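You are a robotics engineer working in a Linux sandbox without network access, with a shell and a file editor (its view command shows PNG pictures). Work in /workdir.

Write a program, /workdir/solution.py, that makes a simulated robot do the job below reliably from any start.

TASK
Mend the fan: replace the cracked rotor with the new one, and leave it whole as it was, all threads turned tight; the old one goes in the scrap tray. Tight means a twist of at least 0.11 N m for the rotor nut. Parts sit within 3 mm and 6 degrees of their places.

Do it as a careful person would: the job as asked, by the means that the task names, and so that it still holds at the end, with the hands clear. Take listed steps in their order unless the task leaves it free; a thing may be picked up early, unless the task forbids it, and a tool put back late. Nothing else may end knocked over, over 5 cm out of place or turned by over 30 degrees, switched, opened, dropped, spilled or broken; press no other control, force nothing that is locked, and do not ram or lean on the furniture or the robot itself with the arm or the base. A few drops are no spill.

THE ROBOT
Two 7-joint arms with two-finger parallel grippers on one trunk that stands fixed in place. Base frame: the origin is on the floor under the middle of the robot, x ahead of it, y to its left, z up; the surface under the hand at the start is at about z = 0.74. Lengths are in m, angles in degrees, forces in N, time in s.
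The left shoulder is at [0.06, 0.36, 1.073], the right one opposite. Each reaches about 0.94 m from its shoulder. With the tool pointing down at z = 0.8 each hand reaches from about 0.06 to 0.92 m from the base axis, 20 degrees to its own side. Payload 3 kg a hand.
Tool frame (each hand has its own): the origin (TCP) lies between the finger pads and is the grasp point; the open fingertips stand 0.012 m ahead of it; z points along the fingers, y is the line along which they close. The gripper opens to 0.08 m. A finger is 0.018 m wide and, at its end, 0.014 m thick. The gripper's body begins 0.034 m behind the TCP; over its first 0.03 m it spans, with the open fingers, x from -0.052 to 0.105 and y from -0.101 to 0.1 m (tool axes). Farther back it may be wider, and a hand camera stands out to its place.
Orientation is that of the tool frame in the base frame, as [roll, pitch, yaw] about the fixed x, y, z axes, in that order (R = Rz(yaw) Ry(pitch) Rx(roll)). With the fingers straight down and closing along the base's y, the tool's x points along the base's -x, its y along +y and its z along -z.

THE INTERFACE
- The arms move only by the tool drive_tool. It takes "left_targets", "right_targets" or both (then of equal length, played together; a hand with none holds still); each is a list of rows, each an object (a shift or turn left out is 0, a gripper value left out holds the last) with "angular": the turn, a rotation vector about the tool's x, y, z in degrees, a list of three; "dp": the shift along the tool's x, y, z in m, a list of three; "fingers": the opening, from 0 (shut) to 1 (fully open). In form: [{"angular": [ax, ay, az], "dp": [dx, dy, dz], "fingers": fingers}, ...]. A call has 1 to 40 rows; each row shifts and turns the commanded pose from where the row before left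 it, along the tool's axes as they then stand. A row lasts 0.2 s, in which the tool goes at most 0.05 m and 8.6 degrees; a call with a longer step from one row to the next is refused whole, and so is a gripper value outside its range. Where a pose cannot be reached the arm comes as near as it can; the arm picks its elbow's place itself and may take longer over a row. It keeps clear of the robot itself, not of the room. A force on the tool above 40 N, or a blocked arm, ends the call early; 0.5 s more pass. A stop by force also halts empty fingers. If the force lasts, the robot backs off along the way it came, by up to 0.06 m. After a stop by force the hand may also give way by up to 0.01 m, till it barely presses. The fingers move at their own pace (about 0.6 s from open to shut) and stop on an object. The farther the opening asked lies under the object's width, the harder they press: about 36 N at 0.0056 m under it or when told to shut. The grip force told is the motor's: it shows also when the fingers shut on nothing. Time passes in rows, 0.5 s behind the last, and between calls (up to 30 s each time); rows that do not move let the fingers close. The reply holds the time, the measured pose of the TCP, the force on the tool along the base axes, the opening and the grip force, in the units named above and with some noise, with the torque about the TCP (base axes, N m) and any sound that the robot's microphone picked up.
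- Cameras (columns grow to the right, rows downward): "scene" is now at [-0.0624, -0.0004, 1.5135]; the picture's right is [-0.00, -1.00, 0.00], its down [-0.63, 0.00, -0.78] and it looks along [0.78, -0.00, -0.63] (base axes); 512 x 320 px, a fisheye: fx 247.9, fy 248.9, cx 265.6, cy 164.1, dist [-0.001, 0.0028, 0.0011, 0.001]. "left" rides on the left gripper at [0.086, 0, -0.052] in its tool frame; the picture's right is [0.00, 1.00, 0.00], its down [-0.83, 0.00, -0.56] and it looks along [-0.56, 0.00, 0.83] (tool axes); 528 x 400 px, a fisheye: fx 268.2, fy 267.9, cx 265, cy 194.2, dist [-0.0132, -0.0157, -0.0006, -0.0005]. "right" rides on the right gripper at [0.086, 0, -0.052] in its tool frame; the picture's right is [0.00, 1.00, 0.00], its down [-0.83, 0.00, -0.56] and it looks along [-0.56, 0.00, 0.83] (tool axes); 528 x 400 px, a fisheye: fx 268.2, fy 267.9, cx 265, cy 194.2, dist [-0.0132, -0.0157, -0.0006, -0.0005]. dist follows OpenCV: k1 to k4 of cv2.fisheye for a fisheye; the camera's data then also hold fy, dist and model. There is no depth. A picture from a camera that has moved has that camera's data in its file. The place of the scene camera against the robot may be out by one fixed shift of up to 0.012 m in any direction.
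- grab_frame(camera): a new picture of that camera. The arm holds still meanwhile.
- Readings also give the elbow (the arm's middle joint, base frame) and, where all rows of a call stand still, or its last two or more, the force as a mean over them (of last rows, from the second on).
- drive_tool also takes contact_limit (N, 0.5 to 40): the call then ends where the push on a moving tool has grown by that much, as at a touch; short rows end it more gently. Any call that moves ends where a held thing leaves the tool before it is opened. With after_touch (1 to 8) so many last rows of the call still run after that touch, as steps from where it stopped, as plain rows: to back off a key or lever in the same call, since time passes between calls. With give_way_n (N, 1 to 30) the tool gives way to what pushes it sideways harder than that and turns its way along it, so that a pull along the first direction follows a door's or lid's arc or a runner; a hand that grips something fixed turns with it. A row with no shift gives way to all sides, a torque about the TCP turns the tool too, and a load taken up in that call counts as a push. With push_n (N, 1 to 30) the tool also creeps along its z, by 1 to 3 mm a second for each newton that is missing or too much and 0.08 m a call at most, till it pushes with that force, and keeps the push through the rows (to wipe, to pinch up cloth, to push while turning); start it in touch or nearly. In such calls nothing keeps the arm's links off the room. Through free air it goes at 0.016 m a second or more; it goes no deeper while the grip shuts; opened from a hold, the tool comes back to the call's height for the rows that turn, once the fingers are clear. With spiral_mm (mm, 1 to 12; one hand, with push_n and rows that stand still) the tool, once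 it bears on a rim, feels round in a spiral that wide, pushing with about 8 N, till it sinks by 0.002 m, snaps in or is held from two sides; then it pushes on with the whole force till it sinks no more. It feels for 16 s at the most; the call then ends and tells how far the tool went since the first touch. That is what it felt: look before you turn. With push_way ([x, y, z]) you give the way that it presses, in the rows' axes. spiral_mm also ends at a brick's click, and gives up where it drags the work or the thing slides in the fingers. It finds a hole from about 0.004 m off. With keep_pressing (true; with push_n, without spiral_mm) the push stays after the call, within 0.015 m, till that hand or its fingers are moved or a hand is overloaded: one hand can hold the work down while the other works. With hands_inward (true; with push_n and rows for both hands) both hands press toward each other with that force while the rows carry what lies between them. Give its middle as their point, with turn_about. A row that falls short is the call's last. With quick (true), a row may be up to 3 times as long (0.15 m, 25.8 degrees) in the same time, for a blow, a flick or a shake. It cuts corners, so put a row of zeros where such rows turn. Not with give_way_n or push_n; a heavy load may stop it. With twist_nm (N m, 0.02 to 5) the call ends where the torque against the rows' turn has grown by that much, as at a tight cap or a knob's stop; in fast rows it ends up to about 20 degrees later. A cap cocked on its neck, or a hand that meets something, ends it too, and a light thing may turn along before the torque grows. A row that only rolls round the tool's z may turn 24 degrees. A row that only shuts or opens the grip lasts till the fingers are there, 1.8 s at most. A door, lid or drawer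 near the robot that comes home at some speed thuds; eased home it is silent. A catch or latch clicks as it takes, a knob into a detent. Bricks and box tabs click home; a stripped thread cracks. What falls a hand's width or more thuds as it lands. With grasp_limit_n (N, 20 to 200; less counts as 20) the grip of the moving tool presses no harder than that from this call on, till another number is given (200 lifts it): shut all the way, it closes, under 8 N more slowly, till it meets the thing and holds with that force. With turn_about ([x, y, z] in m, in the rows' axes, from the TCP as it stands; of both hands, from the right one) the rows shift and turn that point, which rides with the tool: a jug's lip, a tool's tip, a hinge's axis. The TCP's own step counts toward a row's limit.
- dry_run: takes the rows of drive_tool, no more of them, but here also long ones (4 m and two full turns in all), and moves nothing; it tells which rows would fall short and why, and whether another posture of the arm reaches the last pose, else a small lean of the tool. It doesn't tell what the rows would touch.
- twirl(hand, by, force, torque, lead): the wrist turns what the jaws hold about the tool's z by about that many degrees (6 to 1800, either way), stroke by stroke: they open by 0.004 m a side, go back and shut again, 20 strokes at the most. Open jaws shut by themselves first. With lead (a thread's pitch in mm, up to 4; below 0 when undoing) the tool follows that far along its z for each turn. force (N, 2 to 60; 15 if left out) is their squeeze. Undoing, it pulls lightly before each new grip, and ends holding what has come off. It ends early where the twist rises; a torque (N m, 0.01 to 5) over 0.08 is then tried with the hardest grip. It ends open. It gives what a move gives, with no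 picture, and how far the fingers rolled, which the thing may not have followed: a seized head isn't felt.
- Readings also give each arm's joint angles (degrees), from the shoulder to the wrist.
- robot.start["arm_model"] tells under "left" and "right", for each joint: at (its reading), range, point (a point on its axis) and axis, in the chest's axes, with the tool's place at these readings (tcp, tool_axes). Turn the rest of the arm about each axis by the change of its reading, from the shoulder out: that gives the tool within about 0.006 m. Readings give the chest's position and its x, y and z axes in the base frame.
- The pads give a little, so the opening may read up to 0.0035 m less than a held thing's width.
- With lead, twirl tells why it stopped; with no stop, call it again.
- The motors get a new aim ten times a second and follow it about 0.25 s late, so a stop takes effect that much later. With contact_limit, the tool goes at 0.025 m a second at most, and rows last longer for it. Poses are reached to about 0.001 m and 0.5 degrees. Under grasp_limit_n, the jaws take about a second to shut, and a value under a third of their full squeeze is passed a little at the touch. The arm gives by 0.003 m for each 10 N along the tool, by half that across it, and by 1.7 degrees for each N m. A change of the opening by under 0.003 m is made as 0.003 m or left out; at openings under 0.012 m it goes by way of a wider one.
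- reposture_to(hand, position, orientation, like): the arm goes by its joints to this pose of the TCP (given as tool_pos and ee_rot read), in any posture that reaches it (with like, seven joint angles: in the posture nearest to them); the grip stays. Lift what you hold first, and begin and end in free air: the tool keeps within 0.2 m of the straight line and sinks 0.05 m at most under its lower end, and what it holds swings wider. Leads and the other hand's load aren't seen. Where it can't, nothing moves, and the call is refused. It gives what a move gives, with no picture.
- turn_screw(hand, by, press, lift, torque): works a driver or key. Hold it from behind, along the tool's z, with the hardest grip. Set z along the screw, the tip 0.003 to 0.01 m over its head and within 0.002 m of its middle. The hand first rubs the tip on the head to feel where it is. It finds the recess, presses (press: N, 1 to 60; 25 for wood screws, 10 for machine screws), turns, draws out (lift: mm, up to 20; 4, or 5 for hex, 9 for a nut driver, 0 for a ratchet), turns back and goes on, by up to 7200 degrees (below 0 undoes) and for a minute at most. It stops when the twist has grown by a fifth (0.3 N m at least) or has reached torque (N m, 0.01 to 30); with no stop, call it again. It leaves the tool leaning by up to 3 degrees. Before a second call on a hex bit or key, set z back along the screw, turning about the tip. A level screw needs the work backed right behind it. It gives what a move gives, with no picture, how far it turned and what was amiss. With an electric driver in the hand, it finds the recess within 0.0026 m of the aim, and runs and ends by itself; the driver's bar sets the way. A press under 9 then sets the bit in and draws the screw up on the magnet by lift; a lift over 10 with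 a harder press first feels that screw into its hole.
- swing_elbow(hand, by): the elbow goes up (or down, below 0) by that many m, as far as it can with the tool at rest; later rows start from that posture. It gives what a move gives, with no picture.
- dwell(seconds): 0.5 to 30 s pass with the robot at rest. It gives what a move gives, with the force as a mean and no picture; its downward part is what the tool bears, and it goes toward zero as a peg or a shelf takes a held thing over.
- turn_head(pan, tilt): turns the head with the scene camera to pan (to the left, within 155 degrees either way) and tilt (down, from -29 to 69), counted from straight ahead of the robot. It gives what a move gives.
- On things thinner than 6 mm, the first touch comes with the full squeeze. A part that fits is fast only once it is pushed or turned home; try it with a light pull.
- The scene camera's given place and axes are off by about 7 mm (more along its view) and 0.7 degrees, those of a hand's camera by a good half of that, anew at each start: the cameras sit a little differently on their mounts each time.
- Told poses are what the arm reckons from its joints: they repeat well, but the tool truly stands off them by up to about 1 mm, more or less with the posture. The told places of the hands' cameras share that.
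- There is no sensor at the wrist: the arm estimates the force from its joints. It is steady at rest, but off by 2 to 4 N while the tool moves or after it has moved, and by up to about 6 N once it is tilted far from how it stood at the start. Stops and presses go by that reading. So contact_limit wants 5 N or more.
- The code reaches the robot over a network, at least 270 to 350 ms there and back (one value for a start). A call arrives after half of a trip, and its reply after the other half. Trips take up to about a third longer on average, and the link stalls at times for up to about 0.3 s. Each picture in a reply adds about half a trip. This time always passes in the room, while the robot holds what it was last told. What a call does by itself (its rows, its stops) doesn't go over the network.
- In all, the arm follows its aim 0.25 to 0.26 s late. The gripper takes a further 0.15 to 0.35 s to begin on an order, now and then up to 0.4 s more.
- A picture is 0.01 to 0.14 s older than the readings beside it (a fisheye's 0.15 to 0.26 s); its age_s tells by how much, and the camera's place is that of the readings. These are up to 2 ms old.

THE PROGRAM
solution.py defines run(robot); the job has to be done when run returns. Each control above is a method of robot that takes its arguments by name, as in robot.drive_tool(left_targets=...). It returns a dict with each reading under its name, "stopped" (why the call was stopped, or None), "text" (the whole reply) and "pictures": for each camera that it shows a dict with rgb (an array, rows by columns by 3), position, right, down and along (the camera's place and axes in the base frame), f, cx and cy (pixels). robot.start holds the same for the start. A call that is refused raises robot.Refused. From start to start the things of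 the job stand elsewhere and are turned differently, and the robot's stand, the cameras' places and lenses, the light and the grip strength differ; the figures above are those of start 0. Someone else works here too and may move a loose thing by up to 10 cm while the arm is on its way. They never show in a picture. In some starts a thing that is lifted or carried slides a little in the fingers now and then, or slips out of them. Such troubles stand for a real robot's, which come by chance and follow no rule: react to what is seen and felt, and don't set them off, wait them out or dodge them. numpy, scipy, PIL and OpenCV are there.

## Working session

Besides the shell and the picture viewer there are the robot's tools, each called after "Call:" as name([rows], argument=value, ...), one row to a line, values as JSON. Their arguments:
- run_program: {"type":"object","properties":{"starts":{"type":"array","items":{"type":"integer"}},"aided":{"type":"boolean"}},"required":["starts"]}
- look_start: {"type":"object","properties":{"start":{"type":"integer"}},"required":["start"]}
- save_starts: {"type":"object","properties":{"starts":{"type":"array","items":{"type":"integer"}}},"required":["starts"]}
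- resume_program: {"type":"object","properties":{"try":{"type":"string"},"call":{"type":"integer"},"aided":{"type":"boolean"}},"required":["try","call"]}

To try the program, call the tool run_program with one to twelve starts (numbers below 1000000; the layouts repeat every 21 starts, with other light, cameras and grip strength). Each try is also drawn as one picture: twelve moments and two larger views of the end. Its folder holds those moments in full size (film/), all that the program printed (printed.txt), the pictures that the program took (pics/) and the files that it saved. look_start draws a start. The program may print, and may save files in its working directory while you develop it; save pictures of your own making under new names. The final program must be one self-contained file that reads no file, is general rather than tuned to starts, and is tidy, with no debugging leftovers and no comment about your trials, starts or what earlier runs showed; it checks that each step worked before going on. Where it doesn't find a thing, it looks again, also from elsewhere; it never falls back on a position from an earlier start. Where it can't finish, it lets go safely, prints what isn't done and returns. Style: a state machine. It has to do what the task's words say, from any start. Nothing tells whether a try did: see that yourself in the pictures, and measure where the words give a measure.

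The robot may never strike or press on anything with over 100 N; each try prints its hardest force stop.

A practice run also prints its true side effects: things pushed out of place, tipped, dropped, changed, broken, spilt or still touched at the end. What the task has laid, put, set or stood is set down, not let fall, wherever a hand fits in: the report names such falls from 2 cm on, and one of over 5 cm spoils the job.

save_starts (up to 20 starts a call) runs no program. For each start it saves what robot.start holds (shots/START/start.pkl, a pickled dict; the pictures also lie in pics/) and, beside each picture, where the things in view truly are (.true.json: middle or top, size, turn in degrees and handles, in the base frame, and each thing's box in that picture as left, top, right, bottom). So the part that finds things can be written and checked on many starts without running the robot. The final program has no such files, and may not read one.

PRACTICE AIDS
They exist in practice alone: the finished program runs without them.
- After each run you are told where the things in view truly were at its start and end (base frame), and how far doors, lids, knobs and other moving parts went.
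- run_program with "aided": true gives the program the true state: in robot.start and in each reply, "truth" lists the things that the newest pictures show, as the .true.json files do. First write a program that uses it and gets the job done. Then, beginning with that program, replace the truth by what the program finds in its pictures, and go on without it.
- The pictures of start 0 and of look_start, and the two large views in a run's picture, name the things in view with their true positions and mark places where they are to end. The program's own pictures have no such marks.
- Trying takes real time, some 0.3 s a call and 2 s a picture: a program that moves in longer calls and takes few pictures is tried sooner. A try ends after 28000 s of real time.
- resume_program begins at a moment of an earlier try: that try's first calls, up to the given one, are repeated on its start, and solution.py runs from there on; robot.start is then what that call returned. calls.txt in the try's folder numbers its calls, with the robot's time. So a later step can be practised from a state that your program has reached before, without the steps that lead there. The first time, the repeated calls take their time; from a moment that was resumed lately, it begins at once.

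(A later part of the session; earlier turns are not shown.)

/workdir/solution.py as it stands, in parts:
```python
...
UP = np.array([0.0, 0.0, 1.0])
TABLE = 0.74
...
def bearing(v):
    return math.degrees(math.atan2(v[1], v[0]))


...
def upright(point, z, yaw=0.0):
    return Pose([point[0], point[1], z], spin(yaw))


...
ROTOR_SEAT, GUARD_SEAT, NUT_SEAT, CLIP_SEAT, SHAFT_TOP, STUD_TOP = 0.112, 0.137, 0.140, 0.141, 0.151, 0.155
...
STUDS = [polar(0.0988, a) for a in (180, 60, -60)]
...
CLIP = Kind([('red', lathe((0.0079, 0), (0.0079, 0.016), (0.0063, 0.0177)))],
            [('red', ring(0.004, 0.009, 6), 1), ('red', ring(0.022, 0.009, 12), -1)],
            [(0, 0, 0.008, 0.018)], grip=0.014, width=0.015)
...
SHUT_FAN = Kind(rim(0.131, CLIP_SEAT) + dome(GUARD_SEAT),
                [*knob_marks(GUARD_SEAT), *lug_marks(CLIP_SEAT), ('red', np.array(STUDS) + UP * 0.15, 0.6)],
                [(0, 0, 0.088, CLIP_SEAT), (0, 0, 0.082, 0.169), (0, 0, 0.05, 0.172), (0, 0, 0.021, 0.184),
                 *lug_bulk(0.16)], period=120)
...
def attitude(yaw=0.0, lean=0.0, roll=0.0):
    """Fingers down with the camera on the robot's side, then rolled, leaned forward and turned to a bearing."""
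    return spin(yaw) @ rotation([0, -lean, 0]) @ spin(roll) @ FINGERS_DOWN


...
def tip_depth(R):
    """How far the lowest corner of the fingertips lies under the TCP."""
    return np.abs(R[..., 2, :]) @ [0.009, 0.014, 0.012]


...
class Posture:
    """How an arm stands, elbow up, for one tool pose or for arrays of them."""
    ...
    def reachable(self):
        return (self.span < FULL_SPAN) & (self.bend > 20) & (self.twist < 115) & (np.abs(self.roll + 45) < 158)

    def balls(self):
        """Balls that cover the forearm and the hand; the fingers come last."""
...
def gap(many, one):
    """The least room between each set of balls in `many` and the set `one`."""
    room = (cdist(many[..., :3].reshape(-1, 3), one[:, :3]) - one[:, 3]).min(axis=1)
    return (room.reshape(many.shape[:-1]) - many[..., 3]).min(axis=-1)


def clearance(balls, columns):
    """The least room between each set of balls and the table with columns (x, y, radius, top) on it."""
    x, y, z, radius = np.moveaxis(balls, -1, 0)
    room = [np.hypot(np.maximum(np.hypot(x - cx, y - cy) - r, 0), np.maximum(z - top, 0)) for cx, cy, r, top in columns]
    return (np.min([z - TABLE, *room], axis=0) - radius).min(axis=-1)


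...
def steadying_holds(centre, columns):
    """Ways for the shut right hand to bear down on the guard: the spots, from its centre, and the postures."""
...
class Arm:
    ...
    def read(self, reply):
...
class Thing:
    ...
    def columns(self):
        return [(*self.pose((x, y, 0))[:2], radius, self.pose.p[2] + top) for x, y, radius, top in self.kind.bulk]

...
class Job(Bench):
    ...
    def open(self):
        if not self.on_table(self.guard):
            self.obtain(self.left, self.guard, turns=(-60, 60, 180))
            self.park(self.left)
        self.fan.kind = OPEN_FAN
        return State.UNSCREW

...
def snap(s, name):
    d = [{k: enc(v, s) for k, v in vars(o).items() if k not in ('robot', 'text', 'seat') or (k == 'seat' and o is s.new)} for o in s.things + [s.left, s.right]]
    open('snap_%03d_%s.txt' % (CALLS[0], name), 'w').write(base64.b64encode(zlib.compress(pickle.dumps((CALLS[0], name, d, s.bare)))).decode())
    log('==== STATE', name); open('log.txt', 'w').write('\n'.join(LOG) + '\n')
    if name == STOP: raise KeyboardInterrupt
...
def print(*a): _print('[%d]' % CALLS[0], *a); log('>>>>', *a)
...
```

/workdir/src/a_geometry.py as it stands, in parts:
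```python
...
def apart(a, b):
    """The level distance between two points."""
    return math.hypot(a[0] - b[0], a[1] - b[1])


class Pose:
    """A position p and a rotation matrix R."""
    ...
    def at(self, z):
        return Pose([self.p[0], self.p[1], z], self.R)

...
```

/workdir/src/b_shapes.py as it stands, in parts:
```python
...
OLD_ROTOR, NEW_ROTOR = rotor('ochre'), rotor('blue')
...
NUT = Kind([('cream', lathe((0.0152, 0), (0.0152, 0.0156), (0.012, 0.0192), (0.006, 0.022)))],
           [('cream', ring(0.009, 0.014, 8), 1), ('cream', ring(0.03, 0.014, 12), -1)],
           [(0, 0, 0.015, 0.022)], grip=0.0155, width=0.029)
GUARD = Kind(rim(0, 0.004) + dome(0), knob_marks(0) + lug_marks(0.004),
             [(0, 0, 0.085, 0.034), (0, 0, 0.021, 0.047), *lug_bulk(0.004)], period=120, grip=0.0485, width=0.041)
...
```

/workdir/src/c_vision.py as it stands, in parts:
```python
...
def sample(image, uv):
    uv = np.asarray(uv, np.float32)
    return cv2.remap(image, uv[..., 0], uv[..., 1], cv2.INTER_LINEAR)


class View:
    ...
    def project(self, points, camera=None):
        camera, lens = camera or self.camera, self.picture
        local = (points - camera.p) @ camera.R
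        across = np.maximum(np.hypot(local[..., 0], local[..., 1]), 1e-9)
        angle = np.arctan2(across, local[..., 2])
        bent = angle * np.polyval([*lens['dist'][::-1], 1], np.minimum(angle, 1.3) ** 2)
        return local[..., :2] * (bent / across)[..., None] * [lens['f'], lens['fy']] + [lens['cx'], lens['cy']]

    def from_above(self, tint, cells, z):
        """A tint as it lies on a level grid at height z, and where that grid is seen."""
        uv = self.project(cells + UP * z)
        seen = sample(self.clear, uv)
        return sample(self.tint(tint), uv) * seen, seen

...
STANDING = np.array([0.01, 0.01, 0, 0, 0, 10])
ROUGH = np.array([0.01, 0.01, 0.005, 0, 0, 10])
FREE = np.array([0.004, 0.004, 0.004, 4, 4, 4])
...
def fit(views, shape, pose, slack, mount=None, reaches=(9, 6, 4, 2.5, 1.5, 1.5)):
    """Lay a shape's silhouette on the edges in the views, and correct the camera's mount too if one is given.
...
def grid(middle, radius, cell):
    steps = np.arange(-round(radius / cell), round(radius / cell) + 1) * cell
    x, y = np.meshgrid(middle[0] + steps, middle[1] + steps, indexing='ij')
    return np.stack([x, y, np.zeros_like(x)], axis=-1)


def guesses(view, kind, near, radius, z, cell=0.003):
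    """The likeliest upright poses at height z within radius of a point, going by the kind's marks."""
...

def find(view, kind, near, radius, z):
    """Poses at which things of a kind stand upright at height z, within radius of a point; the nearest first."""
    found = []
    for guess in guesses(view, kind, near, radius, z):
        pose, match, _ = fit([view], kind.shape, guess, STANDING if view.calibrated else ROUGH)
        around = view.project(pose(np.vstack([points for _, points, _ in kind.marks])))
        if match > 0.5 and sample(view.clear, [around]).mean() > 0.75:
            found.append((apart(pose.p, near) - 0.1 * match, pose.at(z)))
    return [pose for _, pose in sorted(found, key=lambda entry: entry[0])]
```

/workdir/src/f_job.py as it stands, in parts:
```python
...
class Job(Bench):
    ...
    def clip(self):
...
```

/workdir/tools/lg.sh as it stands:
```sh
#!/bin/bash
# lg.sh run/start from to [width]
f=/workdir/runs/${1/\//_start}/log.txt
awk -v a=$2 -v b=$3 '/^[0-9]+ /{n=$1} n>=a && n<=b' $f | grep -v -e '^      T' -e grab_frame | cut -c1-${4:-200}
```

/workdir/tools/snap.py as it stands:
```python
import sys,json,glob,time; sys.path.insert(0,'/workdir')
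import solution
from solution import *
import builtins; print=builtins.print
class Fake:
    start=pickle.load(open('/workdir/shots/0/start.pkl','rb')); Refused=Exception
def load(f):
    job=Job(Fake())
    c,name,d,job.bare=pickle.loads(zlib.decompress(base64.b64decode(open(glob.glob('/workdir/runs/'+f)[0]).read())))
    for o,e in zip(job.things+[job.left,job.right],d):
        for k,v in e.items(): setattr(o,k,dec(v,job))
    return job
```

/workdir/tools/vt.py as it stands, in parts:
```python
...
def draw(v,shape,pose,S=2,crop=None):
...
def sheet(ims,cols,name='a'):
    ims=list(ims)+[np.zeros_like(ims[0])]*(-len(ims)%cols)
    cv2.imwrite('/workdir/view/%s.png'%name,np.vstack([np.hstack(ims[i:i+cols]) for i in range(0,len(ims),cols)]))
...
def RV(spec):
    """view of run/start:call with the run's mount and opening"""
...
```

View /workdir/view/a.png

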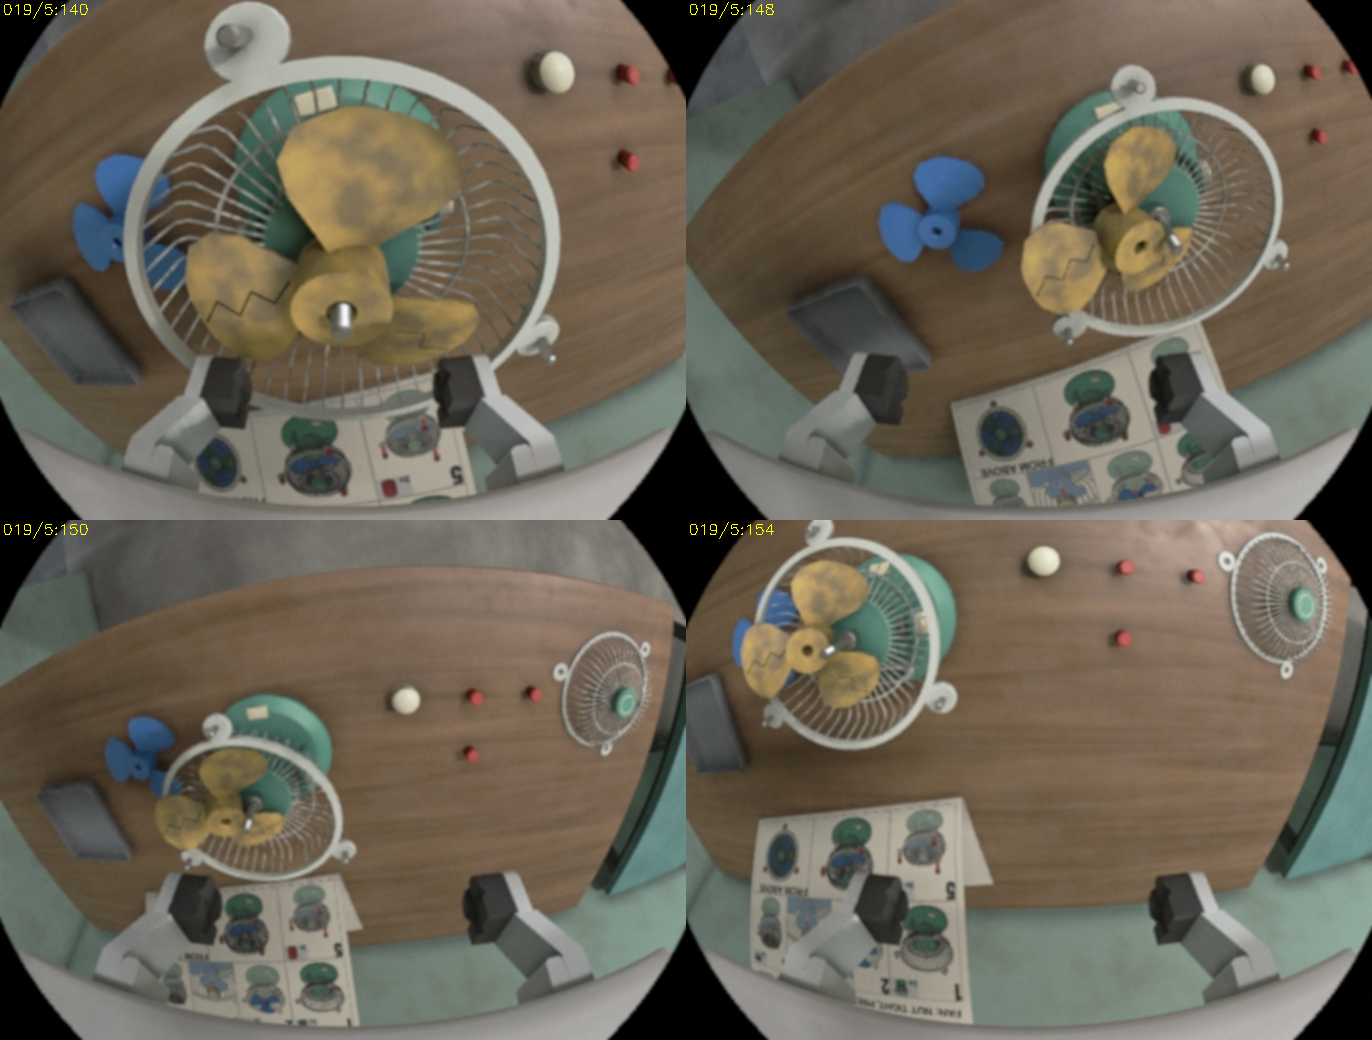

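```bash
cd /workdir; grep -n -e 'line_up.travel' -e 'scrap.travel' -e '      fan' -e 'spot fan' -e 'spot scrap' -e mount runs/019_start13/log.txt | tail -32 | cut -c1-150
cat > /tmp/p6.py <<'E'
exec(open('/workdir/tools/snap.py').read())
import solution as S
for fx,fy in ((0.76,0.10),(0.775,0.10),(0.76,0.085),(0.775,0.25),(0.775,0.15)):
  for yaw in (-3,3):
    fan=Thing('fan',SHUT_FAN,pose=upright((fx,fy),TABLE,yaw)); out=[]
    for st in STUDS:
        c=fan.pose(st+UP*CLIP_SEAT); cols=fan.columns()
        spots,holds=steadying_holds(fan.pose.p,cols); balls=holds.balls(); best=[]
        for skew,flip,lean in itertools.product((0,-16,16,-30,30),(0,180),(0,-6,6,-12,12,-18,18,-24,24)):
            R=attitude(bearing(c-fan.pose.p)+skew+flip,lean); g=Posture('left',c+UP*(CLIP.grip-0.012+tip_depth(R)),R)
            if g.reachable(): best.append((round(gap(balls,g.balls()).max()*1000),round(float(clearance(g.balls()[:-2],cols))*1000),skew,flip,lean))
        out.append(sorted([b for b in best if b[1]>0])[::-1][:2] or ('only',sorted(best,key=lambda b:-b[1])[:3]))
    print(fx,fy,yaw,out)
E
time python3 /tmp/p6.py
```

```text
31:      spot fan True [0.7585 0.2463 0.74  ] yaw -0.5 tilt 0.0 q 0.86
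44:      mount left [2.97, -0.26, 4.68] [0.31, 0.01, -0.05] [0.7607 0.2488 0.74  ] yaw -0.4 tilt 0.0 q 0.83
50:      spot fan True [0.7606 0.2487 0.74  ] yaw -0.3 tilt 0.0 q 0.86
74:      spot fan True [0.7606 0.2486 0.74  ] yaw -0.4 tilt 0.0 q 0.89
100:      spot fan True [0.7609 0.2489 0.74  ] yaw -0.9 tilt 0.0 q 0.92
151:      spot fan True [0.7608 0.2491 0.74  ] yaw -1.3 tilt 0.0 q 0.83
155:      fan True [0.761  0.2495 0.74  ] yaw -1.2 tilt 0.0 q 0.81
161:      fan True [0.7608 0.2494 0.74  ] yaw -1.3 tilt 0.0 q 0.89
167:      fan True [0.7606 0.2492 0.74  ] yaw -1.1 tilt 0.0 q 0.87
173:      fan True [0.7605 0.2493 0.74  ] yaw -0.9 tilt 0.0 q 0.86
211:      spot fan True [0.7608 0.2491 0.74  ] yaw -1.4 tilt 0.0 q 0.82
224:152 513.9 L line_up.travel.move [0.761,0.2496,0.9449] [179.6,0.0,-135.6] [0.8,2.8,0.1] Mz -0.06 o 0.0361 g 37.0 
230:156 522.8 L mount.release.jaws [0.7608,0.2496,0.8811] [179.8,-0.7,-136.1] [-1.2,0.8,2.2] Mz -0.08 o 0.0481 g 0.1 
231:157 524.1 L mount.release.move [0.76,0.2503,0.9108] [179.8,-0.6,-136.1] [-0.6,0.7,-0.3] Mz -0.14 o 0.0481 g 0.1 
236:      fan True [0.7611 0.2491 0.74  ] yaw -1.3 tilt 0.0 q 0.84
250:168 544.9 L line_up.travel.move [0.7598,0.2495,0.9313] [-179.9,0.0,164.9] [-0.9,-0.3,1.4] Mz -0.18 o 0.0291 g 36.7 
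259:      fan True [0.7611 0.249  0.74  ] yaw -1.6 tilt 0.0 q 0.65
265:      fan True [0.7606 0.2493 0.74  ] yaw -1.4 tilt 0.0 q 0.75
271:      fan True [0.7611 0.2489 0.74  ] yaw -1.8 tilt 0.0 q 0.73
290:      fan True [0.7628 0.2491 0.74  ] yaw -3.4 tilt 0.0 q 0.68
296:      fan True [0.763  0.2491 0.74  ] yaw -3.6 tilt 0.0 q 0.71
314:      spot fan True [0.7631 0.2493 0.74  ] yaw -4.0 tilt 0.0 q 0.84
328:      spot fan True [0.763  0.2492 0.74  ] yaw -4.0 tilt 0.0 q 0.82
341:227 802.1 L line_up.travel.move [0.7636,0.2496,0.9687] [179.9,-0.1,116.2] [0.7,-1.3,1.4] Mz -0.05 o 0.0407 g 36.9 
353:      spot fan True [0.7634 0.2494 0.74  ] yaw -4.0 tilt 0.0 q 0.92
366:243 830.1 L line_up.travel.move [0.6646,0.2565,0.9338] [179.9,0.1,176.0] [0.2,-1.0,1.5] Mz -0.02 o 0.0151 g 37.1 
377:      spot fan True [0.7635 0.2494 0.74  ] yaw -4.0 tilt 0.0 q 0.89
390:259 860.9 L line_up.travel.move [0.8195,0.332,0.933] [-179.9,-0.2,55.8] [0.7,0.1,-0.4] Mz -0.07 o 0.015 g 37.6 
401:      spot fan True [0.7631 0.25   0.74  ] yaw -4.7 tilt 0.0 q 0.85
414:275 894.0 L line_up.travel.move [0.8051,0.1611,0.9341] [-179.9,0.2,127.3] [-1.3,0.0,-0.6] Mz -0.1 o 0.015 g 36.9 
426:      spot fan True [0.7573 0.2416 0.74  ] yaw -3.5 tilt 0.0 q 0.86
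441:292 933.2 R scrap.travel.move [0.8589,-0.1525,0.8274] [179.9,18.7,-164.9] [0.3,-0.2,-0.2] Mz 0.02 o 0.0371 g 37.7 
0.76 0.1 -3 [[(99, 22, -16, 180, 12), (98, 18, -30, 180, 12)], [(152, 23, 16, 180, 24), (152, 21, 30, 180, 24)], [(47, 2, -30, 180, -24), (43, 1, -16, 180, -24)]]
0.76 0.1 3 [[(95, 24, -16, 180, 18), (92, 18, -30, 180, 12)], [(154, 23, 16, 180, 24), (154, 23, 0, 180, 24)], [(47, 2, -30, 180, -24), (32, 11, 16, 180, -12)]]
0.775 0.1 -3 [[(105, 19, -30, 180, 18), (104, 24, -16, 180, 18)], [(152, 21, 30, 180, 24), (145, 19, 30, 180, 18)], [(35, 1, -16, 180, -24), (21, 13, 30, 180, -12)]]
0.775 0.1 3 [[(98, 19, -30, 180, 18), (94, 24, -16, 180, 18)], [(154, 23, 16, 180, 24), (153, 21, 30, 180, 24)], [(21, 6, 16, 180, -18), (14, 8, 30, 180, -18)]]
0.76 0.085 -3 [[(105, 19, -30, 180, 18), (98, 22, -16, 180, 12)], [(152, 23, 16, 180, 24), (152, 21, 30, 180, 24)], [(37, 1, -16, 180, -24), (17, 13, 30, 180, -12)]]
0.76 0.085 3 [[(94, 24, -16, 180, 18), (91, 18, -30, 180, 12)], [(153, 23, 0, 180, 24), (153, 21, 30, 180, 24)], [(21, 11, 16, 180, -12), (19, 6, 16, 180, -18)]]
0.775 0.25 -3 [[(84, 19, -30, 180, 18), (78, 18, -30, 180, 12)], [(152, 21, 30, 180, 24), (145, 24, 16, 180, 18)], [(69, 15, 30, 180, 0), (68, 16, 30, 180, -6)]]
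0.775 0.25 3 [[(66, 18, -30, 180, 12), (61, 17, -30, 180, 6)], [(152, 23, 16, 180, 24), (152, 21, 30, 180, 24)], [(69, 15, 30, 180, 0), (69, 13, 0, 0, 0)]]
0.775 0.15 -3 [[(101, 19, -30, 180, 18), (94, 18, -30, 180, 12)], [(152, 23, 16, 180, 24), (151, 21, 30, 180, 24)], [(47, 6, -16, 180, -18), (46, 2, -30, 180, -24)]]
0.775 0.15 3 [[(86, 18, -30, 180, 12), (80, 17, -30, 180, 6)], [(153, 23, 16, 180, 24), (153, 21, 30, 180, 24)], [(49, 2, -30, 180, -24), (41, 1, -16, 180, -24)]]
real	2m7.782s
user	1m55.266s
sys	0m12.643s
```

```bash
cd /workdir; cp -r src /tmp/src_019; python3 - <<'E'
s=open('src/c_vision.py').read()
i=s.index('def find(view')
s=s[:i]+'''def find(view, kind, expected, radius):
    """Poses in which things of a kind stand upright, as high as expected and within radius of it; the nearest first."""
    found = []
    for guess in [expected, *guesses(view, kind, expected.p, radius, expected.p[2])]:
        for slack in (STANDING, ROUGH) if view.calibrated else (ROUGH,):
            pose, match, _ = fit([view], kind.shape, guess, slack)
            around = view.project(pose(np.vstack([points for _, points, _ in kind.marks])))
            if match > (0.5 if sample(view.clear, [around]).mean() > 0.75 else 0.75 if guess is expected else 1):
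                found.append((apart(pose.p, expected.p) - 0.1 * match, pose.at(expected.p[2])))
                break
    return [pose for _, pose in sorted(found, key=lambda entry: entry[0])]


def tumbled_guesses(views, kind, near, radius, cell=0.004):
    """The likeliest poses, at any height and turned any way, within radius of a point; the best first."""
    cells, heights = grid(near, radius + kind.radius, cell), np.arange(TABLE - 0.02, TABLE + 0.24, cell)
    volumes = {}
    for tint in {tint for tint, _, _ in kind.marks}:
        total, seen = sum(np.stack([view.from_above(tint, cells, z) for z in heights], axis=-1) for view in views)
        volumes[tint] = total / np.maximum(seen, len(views) - 1)
    corner, last = cells[0, 0] + UP * heights[0], np.array(total.shape) - 1
    hull = np.vstack([points[::4] for _, points in kind.shape])

    def merit(p, R):
        score = -50 * np.maximum(TABLE - 0.003 - p[:, 2] - (R[:, 2] @ hull.T).min(axis=1), 0)
        for tint, points, weight in kind.marks:
            index = np.clip((p[:, None] + points @ R.swapaxes(1, 2) - corner) / cell + 0.5, 0, last).astype(int)
            score += weight * volumes[tint][tuple(index.T)].mean(axis=0)
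        return score

    random = np.random.default_rng(0)
    tint, points, _ = kind.marks[0]
    odds = volumes[tint].astype(float).ravel() ** 6 + 1e-12
    voxels = np.column_stack(np.unravel_index(random.choice(len(odds), 150000, p=odds / odds.sum()), total.shape))
    R = Rotation.random(len(voxels), random).as_matrix()
    p = corner + voxels * cell - np.einsum('nij,nj->ni', R, random.choice(points, len(R)))
    for count, shift in [(4000, 0.006)] * 12 + [(1500, 0.002)] * 12:
        score = merit(p, R)
        keep = score.argsort()[::-1][:count]
        p, R, score = p[keep], R[keep], score[keep]
        trial = (p + random.normal(0, shift, p.shape),
                 Rotation.from_rotvec(random.normal(0, 20 * shift, p.shape)).as_matrix() @ R)
        better = merit(*trial) > score
        p[better], R[better] = trial[0][better], trial[1][better]
    middles = p + R @ points.mean(axis=0)
    for _ in range(30):
        best = score.argmax()
        if score[best] < 0.25:
            return
        yield Pose(p[best], R[best])
        close = np.linalg.norm(middles - middles[best], axis=1) < 0.02
        score[close] -= np.where(R[close, :, 2] @ R[best, :, 2] > 0.8, 1, 0.02)


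def find_tumbled(views, kind, near, radius):
    """Poses in which things of a kind lie any way up within radius of a point, seen from all round; the best first."""
    fits = [fit(views, kind.shape, guess, FREE, reaches=(12, 9, 6, 4, 4, 2.5, 1.5, 1.5))
            for guess in tumbled_guesses(views, kind, near, radius)]
    return [pose for pose, match, _ in sorted(fits, key=lambda result: -result[1]) if match > 0.5]


'''
open('src/c_vision.py','w').write(s)
E
cat > tools/t7.py <<'E'
exec(open('/workdir/tools/vt.py').read())
def test(specs,kind,near,radius=0.2,n=5,crop=300):
    views=[RV(s) for s in specs]; t=time.time()
    gs=list(tumbled_guesses(views,kind,near,radius)); t1=time.time()
    fs=sorted([(fit(views,kind.shape,g,FREE,reaches=(12,9,6,4,4,2.5,1.5,1.5))[:2],i) for i,g in enumerate(gs)],key=lambda r:-r[0][1])
    print(len(gs),'guesses %.1f s, fits %.1f s'%(t1-t,time.time()-t1))
    for (p,q),i in fs[:n]: print('  ',i,'%.2f'%q,p.p,p.R[:,2].round(2),'tilt %.0f'%p.tilt)
    return [draw(v,kind.shape,fs[0][0][0],4,crop) for v in views] if fs else []
if __name__=='__main__':
    S=['019/5:%d'%c for c in (148,150,152,154)]
    sheet(test(S,OLD_ROTOR,(0.68,0.116))+test(S,NUT,(0.7,0.25))+test(S,CLIP,(0.7,0.3))+test(['019/5:%d'%c for c in (18,20,22,24)],GUARD,(0.7,0.3)),4)
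E
python3 tools/t7.py; grep -n grab_frame runs/019_start5/log.txt | head -14 | tr '\n' ' '
```

```text
30 guesses 0.9 s, fits 2.2 s
   0 0.80 [0.7025 0.1698 0.8543] [0.12 0.36 0.93] tilt 22
   1 0.74 [0.7049 0.1765 0.8717] [-0.12 -0.36 -0.93] tilt 158
   4 0.70 [0.7038 0.1767 0.8729] [-0.12 -0.36 -0.93] tilt 158
   8 0.26 [0.6924 0.1725 0.8662] [0.22 0.28 0.94] tilt 21
   14 0.24 [0.7169 0.1494 0.8313] [-0.6   0.56  0.57] tilt 55
30 guesses 0.6 s, fits 1.0 s
   1 0.71 [0.6597 0.3656 0.7393] [-0.1   0.12  0.99] tilt 9
   11 0.58 [0.6625 0.3685 0.7444] [-0.59 -0.35  0.73] tilt 43
   26 0.37 [0.6516 0.368  0.749 ] [ 0.53 -0.17  0.83] tilt 34
   0 0.35 [0.6562 0.3652 0.7614] [ 0.23  0.1  -0.97] tilt 166
   8 0.33 [0.6633 0.3624 0.7639] [-0.41  0.27 -0.87] tilt 150
9 guesses 0.5 s, fits 0.3 s
   0 0.67 [0.7397 0.454  0.7389] [-0.03 -0.23  0.97] tilt 13
   3 0.65 [0.7434 0.456  0.7457] [-0.57 -0.78  0.27] tilt 74
   2 0.63 [0.7393 0.4498 0.756 ] [-0.13  0.16 -0.98] tilt 168
   1 0.56 [0.731  0.4468 0.7528] [ 0.8   0.44 -0.4 ] tilt 114
   5 0.41 [0.7365 0.4436 0.7514] [ 0.27  0.86 -0.43] tilt 115
30 guesses 1.4 s, fits 2.7 s
   3 0.78 [0.7099 0.2005 0.8769] [-0. -0.  1.] tilt 0
   2 0.22 [0.9911 0.0889 0.8191] [ 0.16 -0.23 -0.96] tilt 163
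   25 0.21 [0.6987 0.2287 0.8957] [ 0.31 -0.77  0.56] tilt 56
   6 0.20 [0.6961 0.2233 0.9423] [ 0.36 -0.62 -0.7 ] tilt 134
   10 0.19 [0.9811 0.1218 0.8229] [ 0.01 -0.51 -0.86] tilt 149
2:1 grab_frame right  6:2 grab_frame left  11:5 grab_frame right  15:7 grab_frame right  18:9 grab_frame right  21:11 grab_frame right  24:13 grab_frame right  29:16 grab_frame left  33:18 grab_frame left  36:20 grab_frame left  39:22 grab_frame left  42:24 grab_frame left  48:26 grab_frame left  65:41 grab_frame left  
```

```bash
cd /workdir; ls -la src; tail -5 src/c_vision.py
```

```text
total 80
drwxr-xr-x  2 agent agent  4096 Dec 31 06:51 .
drwxr-xr-x 10 agent agent  4096 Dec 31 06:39 ..
-rw-r--r--  1 agent agent  2188 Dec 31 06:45 a_geometry.py
-rw-r--r--  1 agent agent  4855 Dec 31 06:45 b_shapes.py
-rw-r--r--  1 agent agent 14041 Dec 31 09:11 c_vision.py
-rw-r--r--  1 agent agent  9023 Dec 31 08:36 d_reach.py
-rw-r--r--  1 agent agent  6622 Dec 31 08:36 e_arm.py
-rw-r--r--  1 agent agent 24141 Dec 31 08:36 f_job.py
    fits = [fit(views, kind.shape, guess, FREE, reaches=(12, 9, 6, 4, 4, 2.5, 1.5, 1.5))
            for guess in tumbled_guesses(views, kind, near, radius)]
    return [pose for pose, match, _ in sorted(fits, key=lambda result: -result[1]) if match > 0.5]
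```

View /workdir/view/a.png

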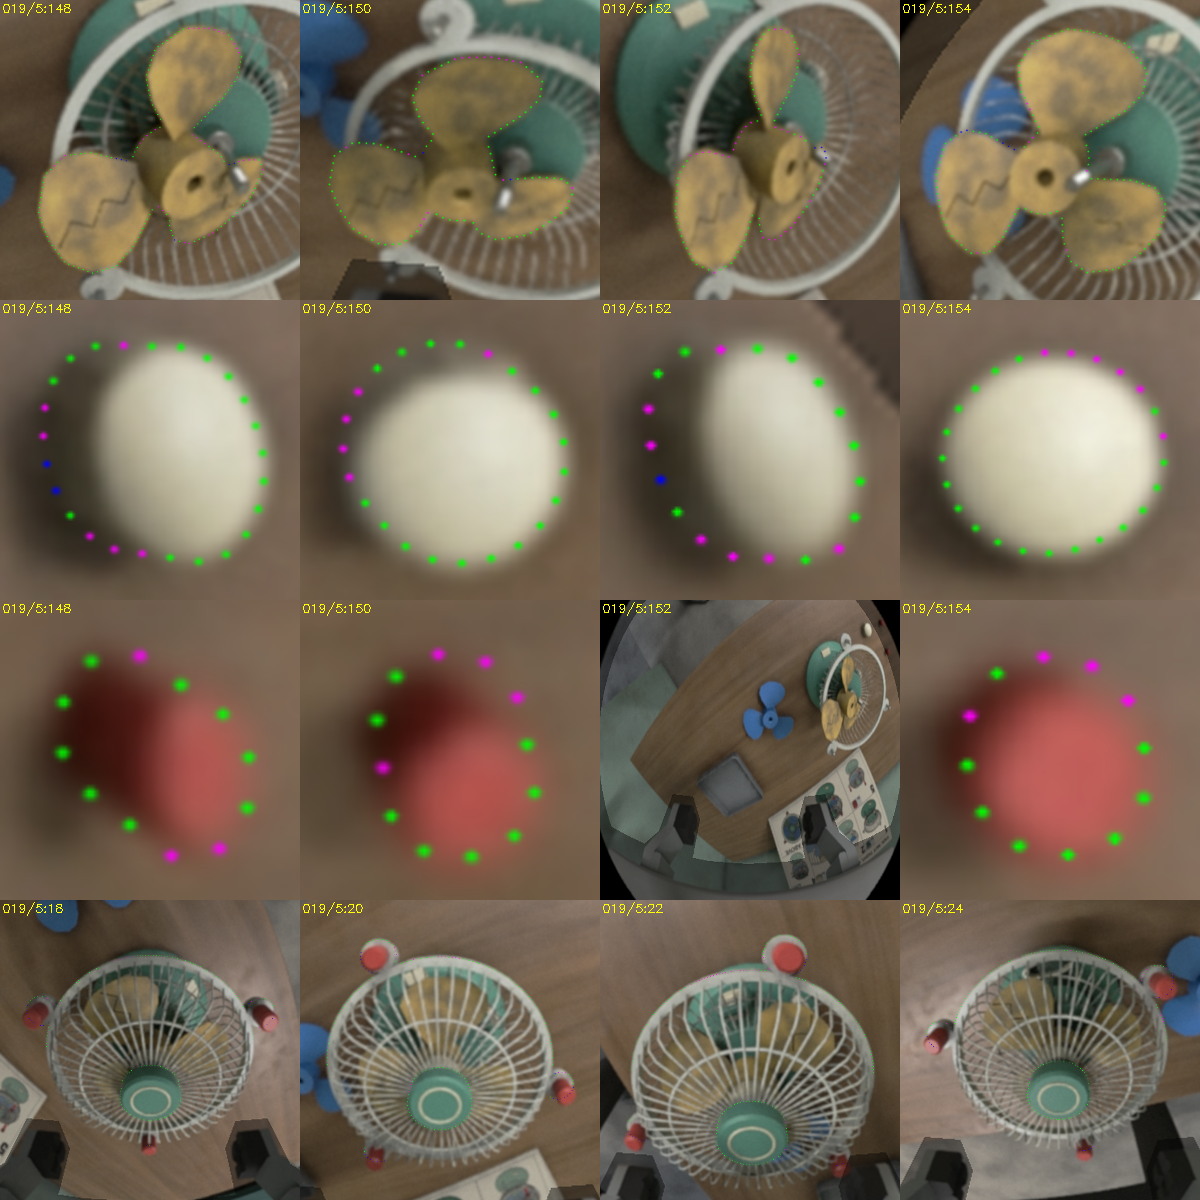

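```bash
cd /workdir; tools/lg.sh 019/13 232 282 210; grep -n -e 'pop' -e 'snap' runs/019_start1[35]/log.txt | cut -c1-220
```

```text
232 810.0 L close.release.move [0.7621,0.2495,0.9568] [179.9,0.0,116.2] [-0.1,1.0,0.0] Mz -0.18 o 0.0526 g 0.0 
==== STATE CLIP
233 813.0 L look_at.travel.move [0.7379,0.2532,1.0] [-179.9,0.2,171.0] [1.3,0.8,0.4] Mz -0.13 o 0.0797 g 0.0 
      spot fan True [0.7634 0.2494 0.74  ] yaw -4.0 tilt 0.0 q 0.92
235 816.4 L look_at.travel.move [0.6945,0.4856,0.9992] [-179.9,0.3,-168.6] [0.2,0.0,-0.5] Mz -0.15 o 0.0797 g 0.0 
      spot clip True [0.7202 0.4889 0.74  ] yaw -0.1 tilt 0.0 q 0.69
237 819.5 L pick.travel.move [0.72,0.4885,0.7932] [179.9,0.2,-165.0] [-1.0,-0.1,-0.8] Mz -0.03 o 0.0368 g 0.2 
      spot clip True [0.72   0.4897 0.74  ] yaw 0.1 tilt 0.0 q 1.00
239 821.2 L pick.settle.move [0.7195,0.4899,0.7745] [179.9,0.2,-165.0] [0.5,-1.7,1.2] Mz -0.05 o 0.0368 g 0.0 
240 823.1 L pick.sink.feel [0.7198,0.4897,0.7541] [179.9,0.2,-165.0] [-0.1,-2.2,0.6] Mz -0.09 o 0.0368 g 0.2 
241 824.5 L pick.grasp.jaws [0.7198,0.4897,0.7542] [179.9,0.2,-165.0] [0.1,-2.1,0.5] Mz -0.09 o 0.0151 g 37.0 
242 826.1 L obtain.pick.move [0.7192,0.4896,0.7743] [179.9,0.2,-165.0] [1.3,-1.1,-0.9] Mz -0.18 o 0.0151 g 37.0 
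243 830.1 L line_up.travel.move [0.6646,0.2565,0.9338] [179.9,0.1,176.0] [0.2,-1.0,1.5] Mz -0.02 o 0.0151 g 37.1 
      hold clip [ 0.2 -0.1 13.7] d [ 0.4 -0.1 -0.5] [-0.  -0.2  0. ] [0.6644 0.2565 0.9201] yaw -18.9 tilt 0.2 q 0.95
245 832.0 L line_up.settle.move [0.665,0.2563,0.9119] [179.9,0.1,176.0] [0.8,-1.8,2.6] Mz -0.01 o 0.0151 g 36.6 
246 836.4 L _run_code.clip.seek [0.6639,0.2555,0.8948] [180.0,0.7,176.1] [-2.4,-1.4,2.4] Mz -0.04 o 0.0151 g 37.1 the left tool went since the first touch: [-0.0009, -0.0006, -0.0097] | heard: snap | stopped in
247 837.6 L clip.release.jaws [0.6649,0.2561,0.8946] [180.0,0.7,176.1] [-0.2,-1.2,1.6] Mz 0.02 o 0.0261 g 0.0 
248 838.8 L clip.release.move [0.6641,0.2556,0.9241] [-180.0,0.8,176.1] [-0.6,0.1,-0.5] Mz -0.09 o 0.0261 g 0.1 
249 841.0 L look_at.travel.move [0.7392,0.2537,0.9991] [-180.0,-0.1,171.3] [-0.5,1.4,-0.6] Mz -0.11 o 0.08 g 0.2 
      spot fan True [0.7635 0.2494 0.74  ] yaw -4.0 tilt 0.0 q 0.89
251 844.8 L look_at.travel.move [0.696,0.5624,1.0] [-179.9,-0.1,-162.3] [-0.7,0.3,0.6] Mz -0.14 o 0.08 g 0.0 
      spot clip True [0.7199 0.5694 0.74  ] yaw -0.0 tilt 0.0 q 0.81
253 847.9 L pick.travel.move [0.7206,0.5696,0.7936] [179.9,-0.1,-165.0] [0.9,-1.2,1.3] Mz -0.12 o 0.0367 g 0.0 
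      spot clip True [0.7207 0.5696 0.74  ] yaw 0.4 tilt 0.0 q 1.00
255 849.6 L pick.settle.move [0.7211,0.5697,0.774] [179.9,-0.1,-165.0] [0.3,-0.9,-0.2] Mz -0.14 o 0.0367 g 0.0 
256 851.5 L pick.sink.feel [0.7208,0.5695,0.7546] [179.9,-0.1,-165.0] [-2.1,-0.6,2.5] Mz -0.15 o 0.0367 g 0.1 
257 852.9 L pick.grasp.jaws [0.7206,0.5696,0.7534] [179.9,-0.1,-165.0] [-1.5,-0.5,2.3] Mz -0.16 o 0.015 g 36.6 
258 854.5 L obtain.pick.move [0.7204,0.5697,0.7735] [179.9,-0.1,-165.0] [-0.9,1.2,0.5] Mz -0.12 o 0.015 g 37.7 
259 860.9 L line_up.travel.move [0.8195,0.332,0.933] [-179.9,-0.2,55.8] [0.7,0.1,-0.4] Mz -0.07 o 0.015 g 37.6 
      hold clip [ 0.5  0.1 14.1] d [0.6 0.1 0.7] [ 0.1 -0.4 -0. ] [0.8199 0.3324 0.9189] yaw -138.8 tilt 0.4 q 0.57
261 862.8 L line_up.settle.move [0.8187,0.3309,0.9126] [179.9,-0.5,55.8] [0.0,0.5,1.0] Mz -0.02 o 0.015 g 37.0 
262 869.1 L _run_code.clip.seek [0.8168,0.3313,0.8935] [179.5,-0.9,55.9] [-3.5,0.3,2.8] Mz -0.05 o 0.015 g 37.7 the left tool went since the first touch: [-0.0017, 0.0005, -0.0116] | heard: snap | stopped in ro
263 870.3 L clip.release.jaws [0.8179,0.3318,0.8932] [179.6,-0.9,55.9] [-1.5,1.1,0.9] Mz -0.09 o 0.0259 g 0.0 
264 871.5 L clip.release.move [0.8173,0.3318,0.9233] [179.6,-0.9,55.9] [-0.8,1.2,-0.4] Mz -0.04 o 0.0259 g 0.0 
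265 876.3 L look_at.travel.move [0.7386,0.2537,1.0] [179.9,0.1,171.0] [-0.6,-0.5,2.4] Mz -0.02 o 0.08 g 0.1 
      spot fan True [0.7631 0.25   0.74  ] yaw -4.7 tilt 0.0 q 0.85
267 879.8 L look_at.travel.move [0.7766,0.4862,0.9992] [-179.7,0.0,-170.0] [-1.1,0.9,1.6] Mz -0.15 o 0.08 g 0.0 
      spot clip True [0.801  0.4893 0.74  ] yaw -0.1 tilt 0.0 q 0.94
269 882.9 L pick.travel.move [0.8011,0.489,0.7932] [-179.9,0.2,-165.2] [-2.0,1.4,-0.3] Mz -0.1 o 0.0369 g 0.1 
      spot clip True [0.8009 0.4893 0.74  ] yaw -0.4 tilt 0.0 q 0.83
271 884.6 L pick.settle.move [0.801,0.4891,0.7745] [-179.9,0.2,-165.2] [-2.9,1.4,0.6] Mz -0.14 o 0.0369 g 0.1 
272 886.4 L pick.sink.feel [0.801,0.4892,0.7541] [-179.9,0.2,-165.2] [0.2,-0.9,1.5] Mz -0.08 o 0.0369 g 0.1 
273 887.8 L pick.grasp.jaws [0.801,0.4891,0.7541] [-179.9,0.2,-165.2] [0.3,-0.9,1.4] Mz -0.06 o 0.015 g 36.8 
274 889.4 L obtain.pick.move [0.8012,0.4892,0.7738] [-179.9,0.2,-165.2] [1.5,-0.6,0.2] Mz -0.1 o 0.015 g 37.1 
275 894.0 L line_up.travel.move [0.8051,0.1611,0.9341] [-179.9,0.2,127.3] [-1.3,0.0,-0.6] Mz -0.1 o 0.015 g 36.9 
      hold clip [ 0.3  0.2 13.9] d [ 0.2  0.2 -0.2] [ 0.1 -0.3 -0. ] [0.8051 0.1614 0.9202] yaw -67.9 tilt 0.3 q 0.95
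277 895.9 L line_up.settle.move [0.8054,0.1609,0.9118] [-179.9,0.2,127.3] [-1.2,0.6,0.8] Mz -0.03 o 0.015 g 36.7 
278 904.0 L _run_code.clip.seek [0.8005,0.153,0.8958] [179.9,0.6,127.2] [1.5,-8.2,9.8] Mz -0.14 o 0.015 g 36.6 the left tool went since the first touch: [-0.005, -0.0077, 0.0]
>>>> no click
279 905.8 L clip.release.jaws [0.8005,0.1528,0.8958] [179.9,0.6,127.2] [-0.6,0.9,2.4] Mz -0.09 o 0.0259 g 0.0 
280 907.0 L clip.release.move [0.7997,0.1587,0.9195] [179.8,0.1,127.2] [0.5,-0.4,0.8] Mz -0.06 o 0.0259 g 0.1 
281 910.0 L look_at.travel.move [0.7379,0.259,0.9948] [179.7,-0.2,171.0] [-0.1,-1.4,2.3] Mz -0.1 o 0.08 g 0.0 
      spot fan True [0.7573 0.2416 0.74  ] yaw -3.5 tilt 0.0 q 0.86
==== STATE SCRAP
runs/019_start13/log.txt:60:36 83.5 L unclip.pull_off.move [0.6614,0.2489,0.909] [179.9,12.1,163.9] [2.0,-1.1,0.3] Mz -0.1 o 0.0146 g 36.7 heard: pop
runs/019_start13/log.txt:86:58 137.1 L unclip.pull_off.move [0.8094,0.3341,0.9066] [-179.7,0.0,-120.2] [2.0,-1.0,0.4] Mz 0.03 o 0.015 g 37.0 heard: pop
runs/019_start13/log.txt:115:83 190.2 L unclip.pull_off.move [0.809,0.1628,0.9083] [179.8,-5.7,119.0] [0.1,1.1,3.8] Mz -0.1 o 0.0148 g 37.2 heard: pop
runs/019_start13/log.txt:371:246 836.4 L _run_code.clip.seek [0.6639,0.2555,0.8948] [180.0,0.7,176.1] [-2.4,-1.4,2.4] Mz -0.04 o 0.0151 g 37.1 the left tool went since the first touch: [-0.0009, -0.0006, -0.0097] | heard
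runs/019_start13/log.txt:395:262 869.1 L _run_code.clip.seek [0.8168,0.3313,0.8935] [179.5,-0.9,55.9] [-3.5,0.3,2.8] Mz -0.05 o 0.015 g 37.7 the left tool went since the first touch: [-0.0017, 0.0005, -0.0116] | heard: s
runs/019_start15/log.txt:61:37 86.8 L unclip.pull_off.move [0.6616,0.2003,0.9093] [179.5,12.2,163.8] [0.0,-1.1,-0.8] Mz -0.01 o 0.0152 g 30.6 heard: pop
runs/019_start15/log.txt:87:59 142.0 L unclip.pull_off.move [0.8088,0.2858,0.9091] [179.9,12.1,59.6] [1.0,0.0,-1.1] Mz -0.09 o 0.0152 g 29.8 heard: pop
runs/019_start15/log.txt:112:80 195.4 L unclip.pull_off.move [0.8083,0.1144,0.906] [179.8,0.0,119.5] [1.3,-0.5,2.0] Mz 0.07 o 0.0152 g 30.1 heard: pop
runs/019_start15/log.txt:332:221 807.4 L _run_code.clip.seek [0.661,0.1965,0.8934] [-179.7,1.0,-178.7] [-3.1,-1.3,3.6] Mz 0.04 o 0.0152 g 30.2 the left tool went since the first touch: [-0.0016, -0.0009, -0.011] | heard:
runs/019_start15/log.txt:356:237 839.0 L _run_code.clip.seek [0.8079,0.2875,0.8936] [179.9,0.0,61.8] [-2.4,-0.3,5.4] Mz 0.02 o 0.0152 g 29.6 the left tool went since the first touch: [-0.0006, 0.0005, -0.0106] | heard: s
```

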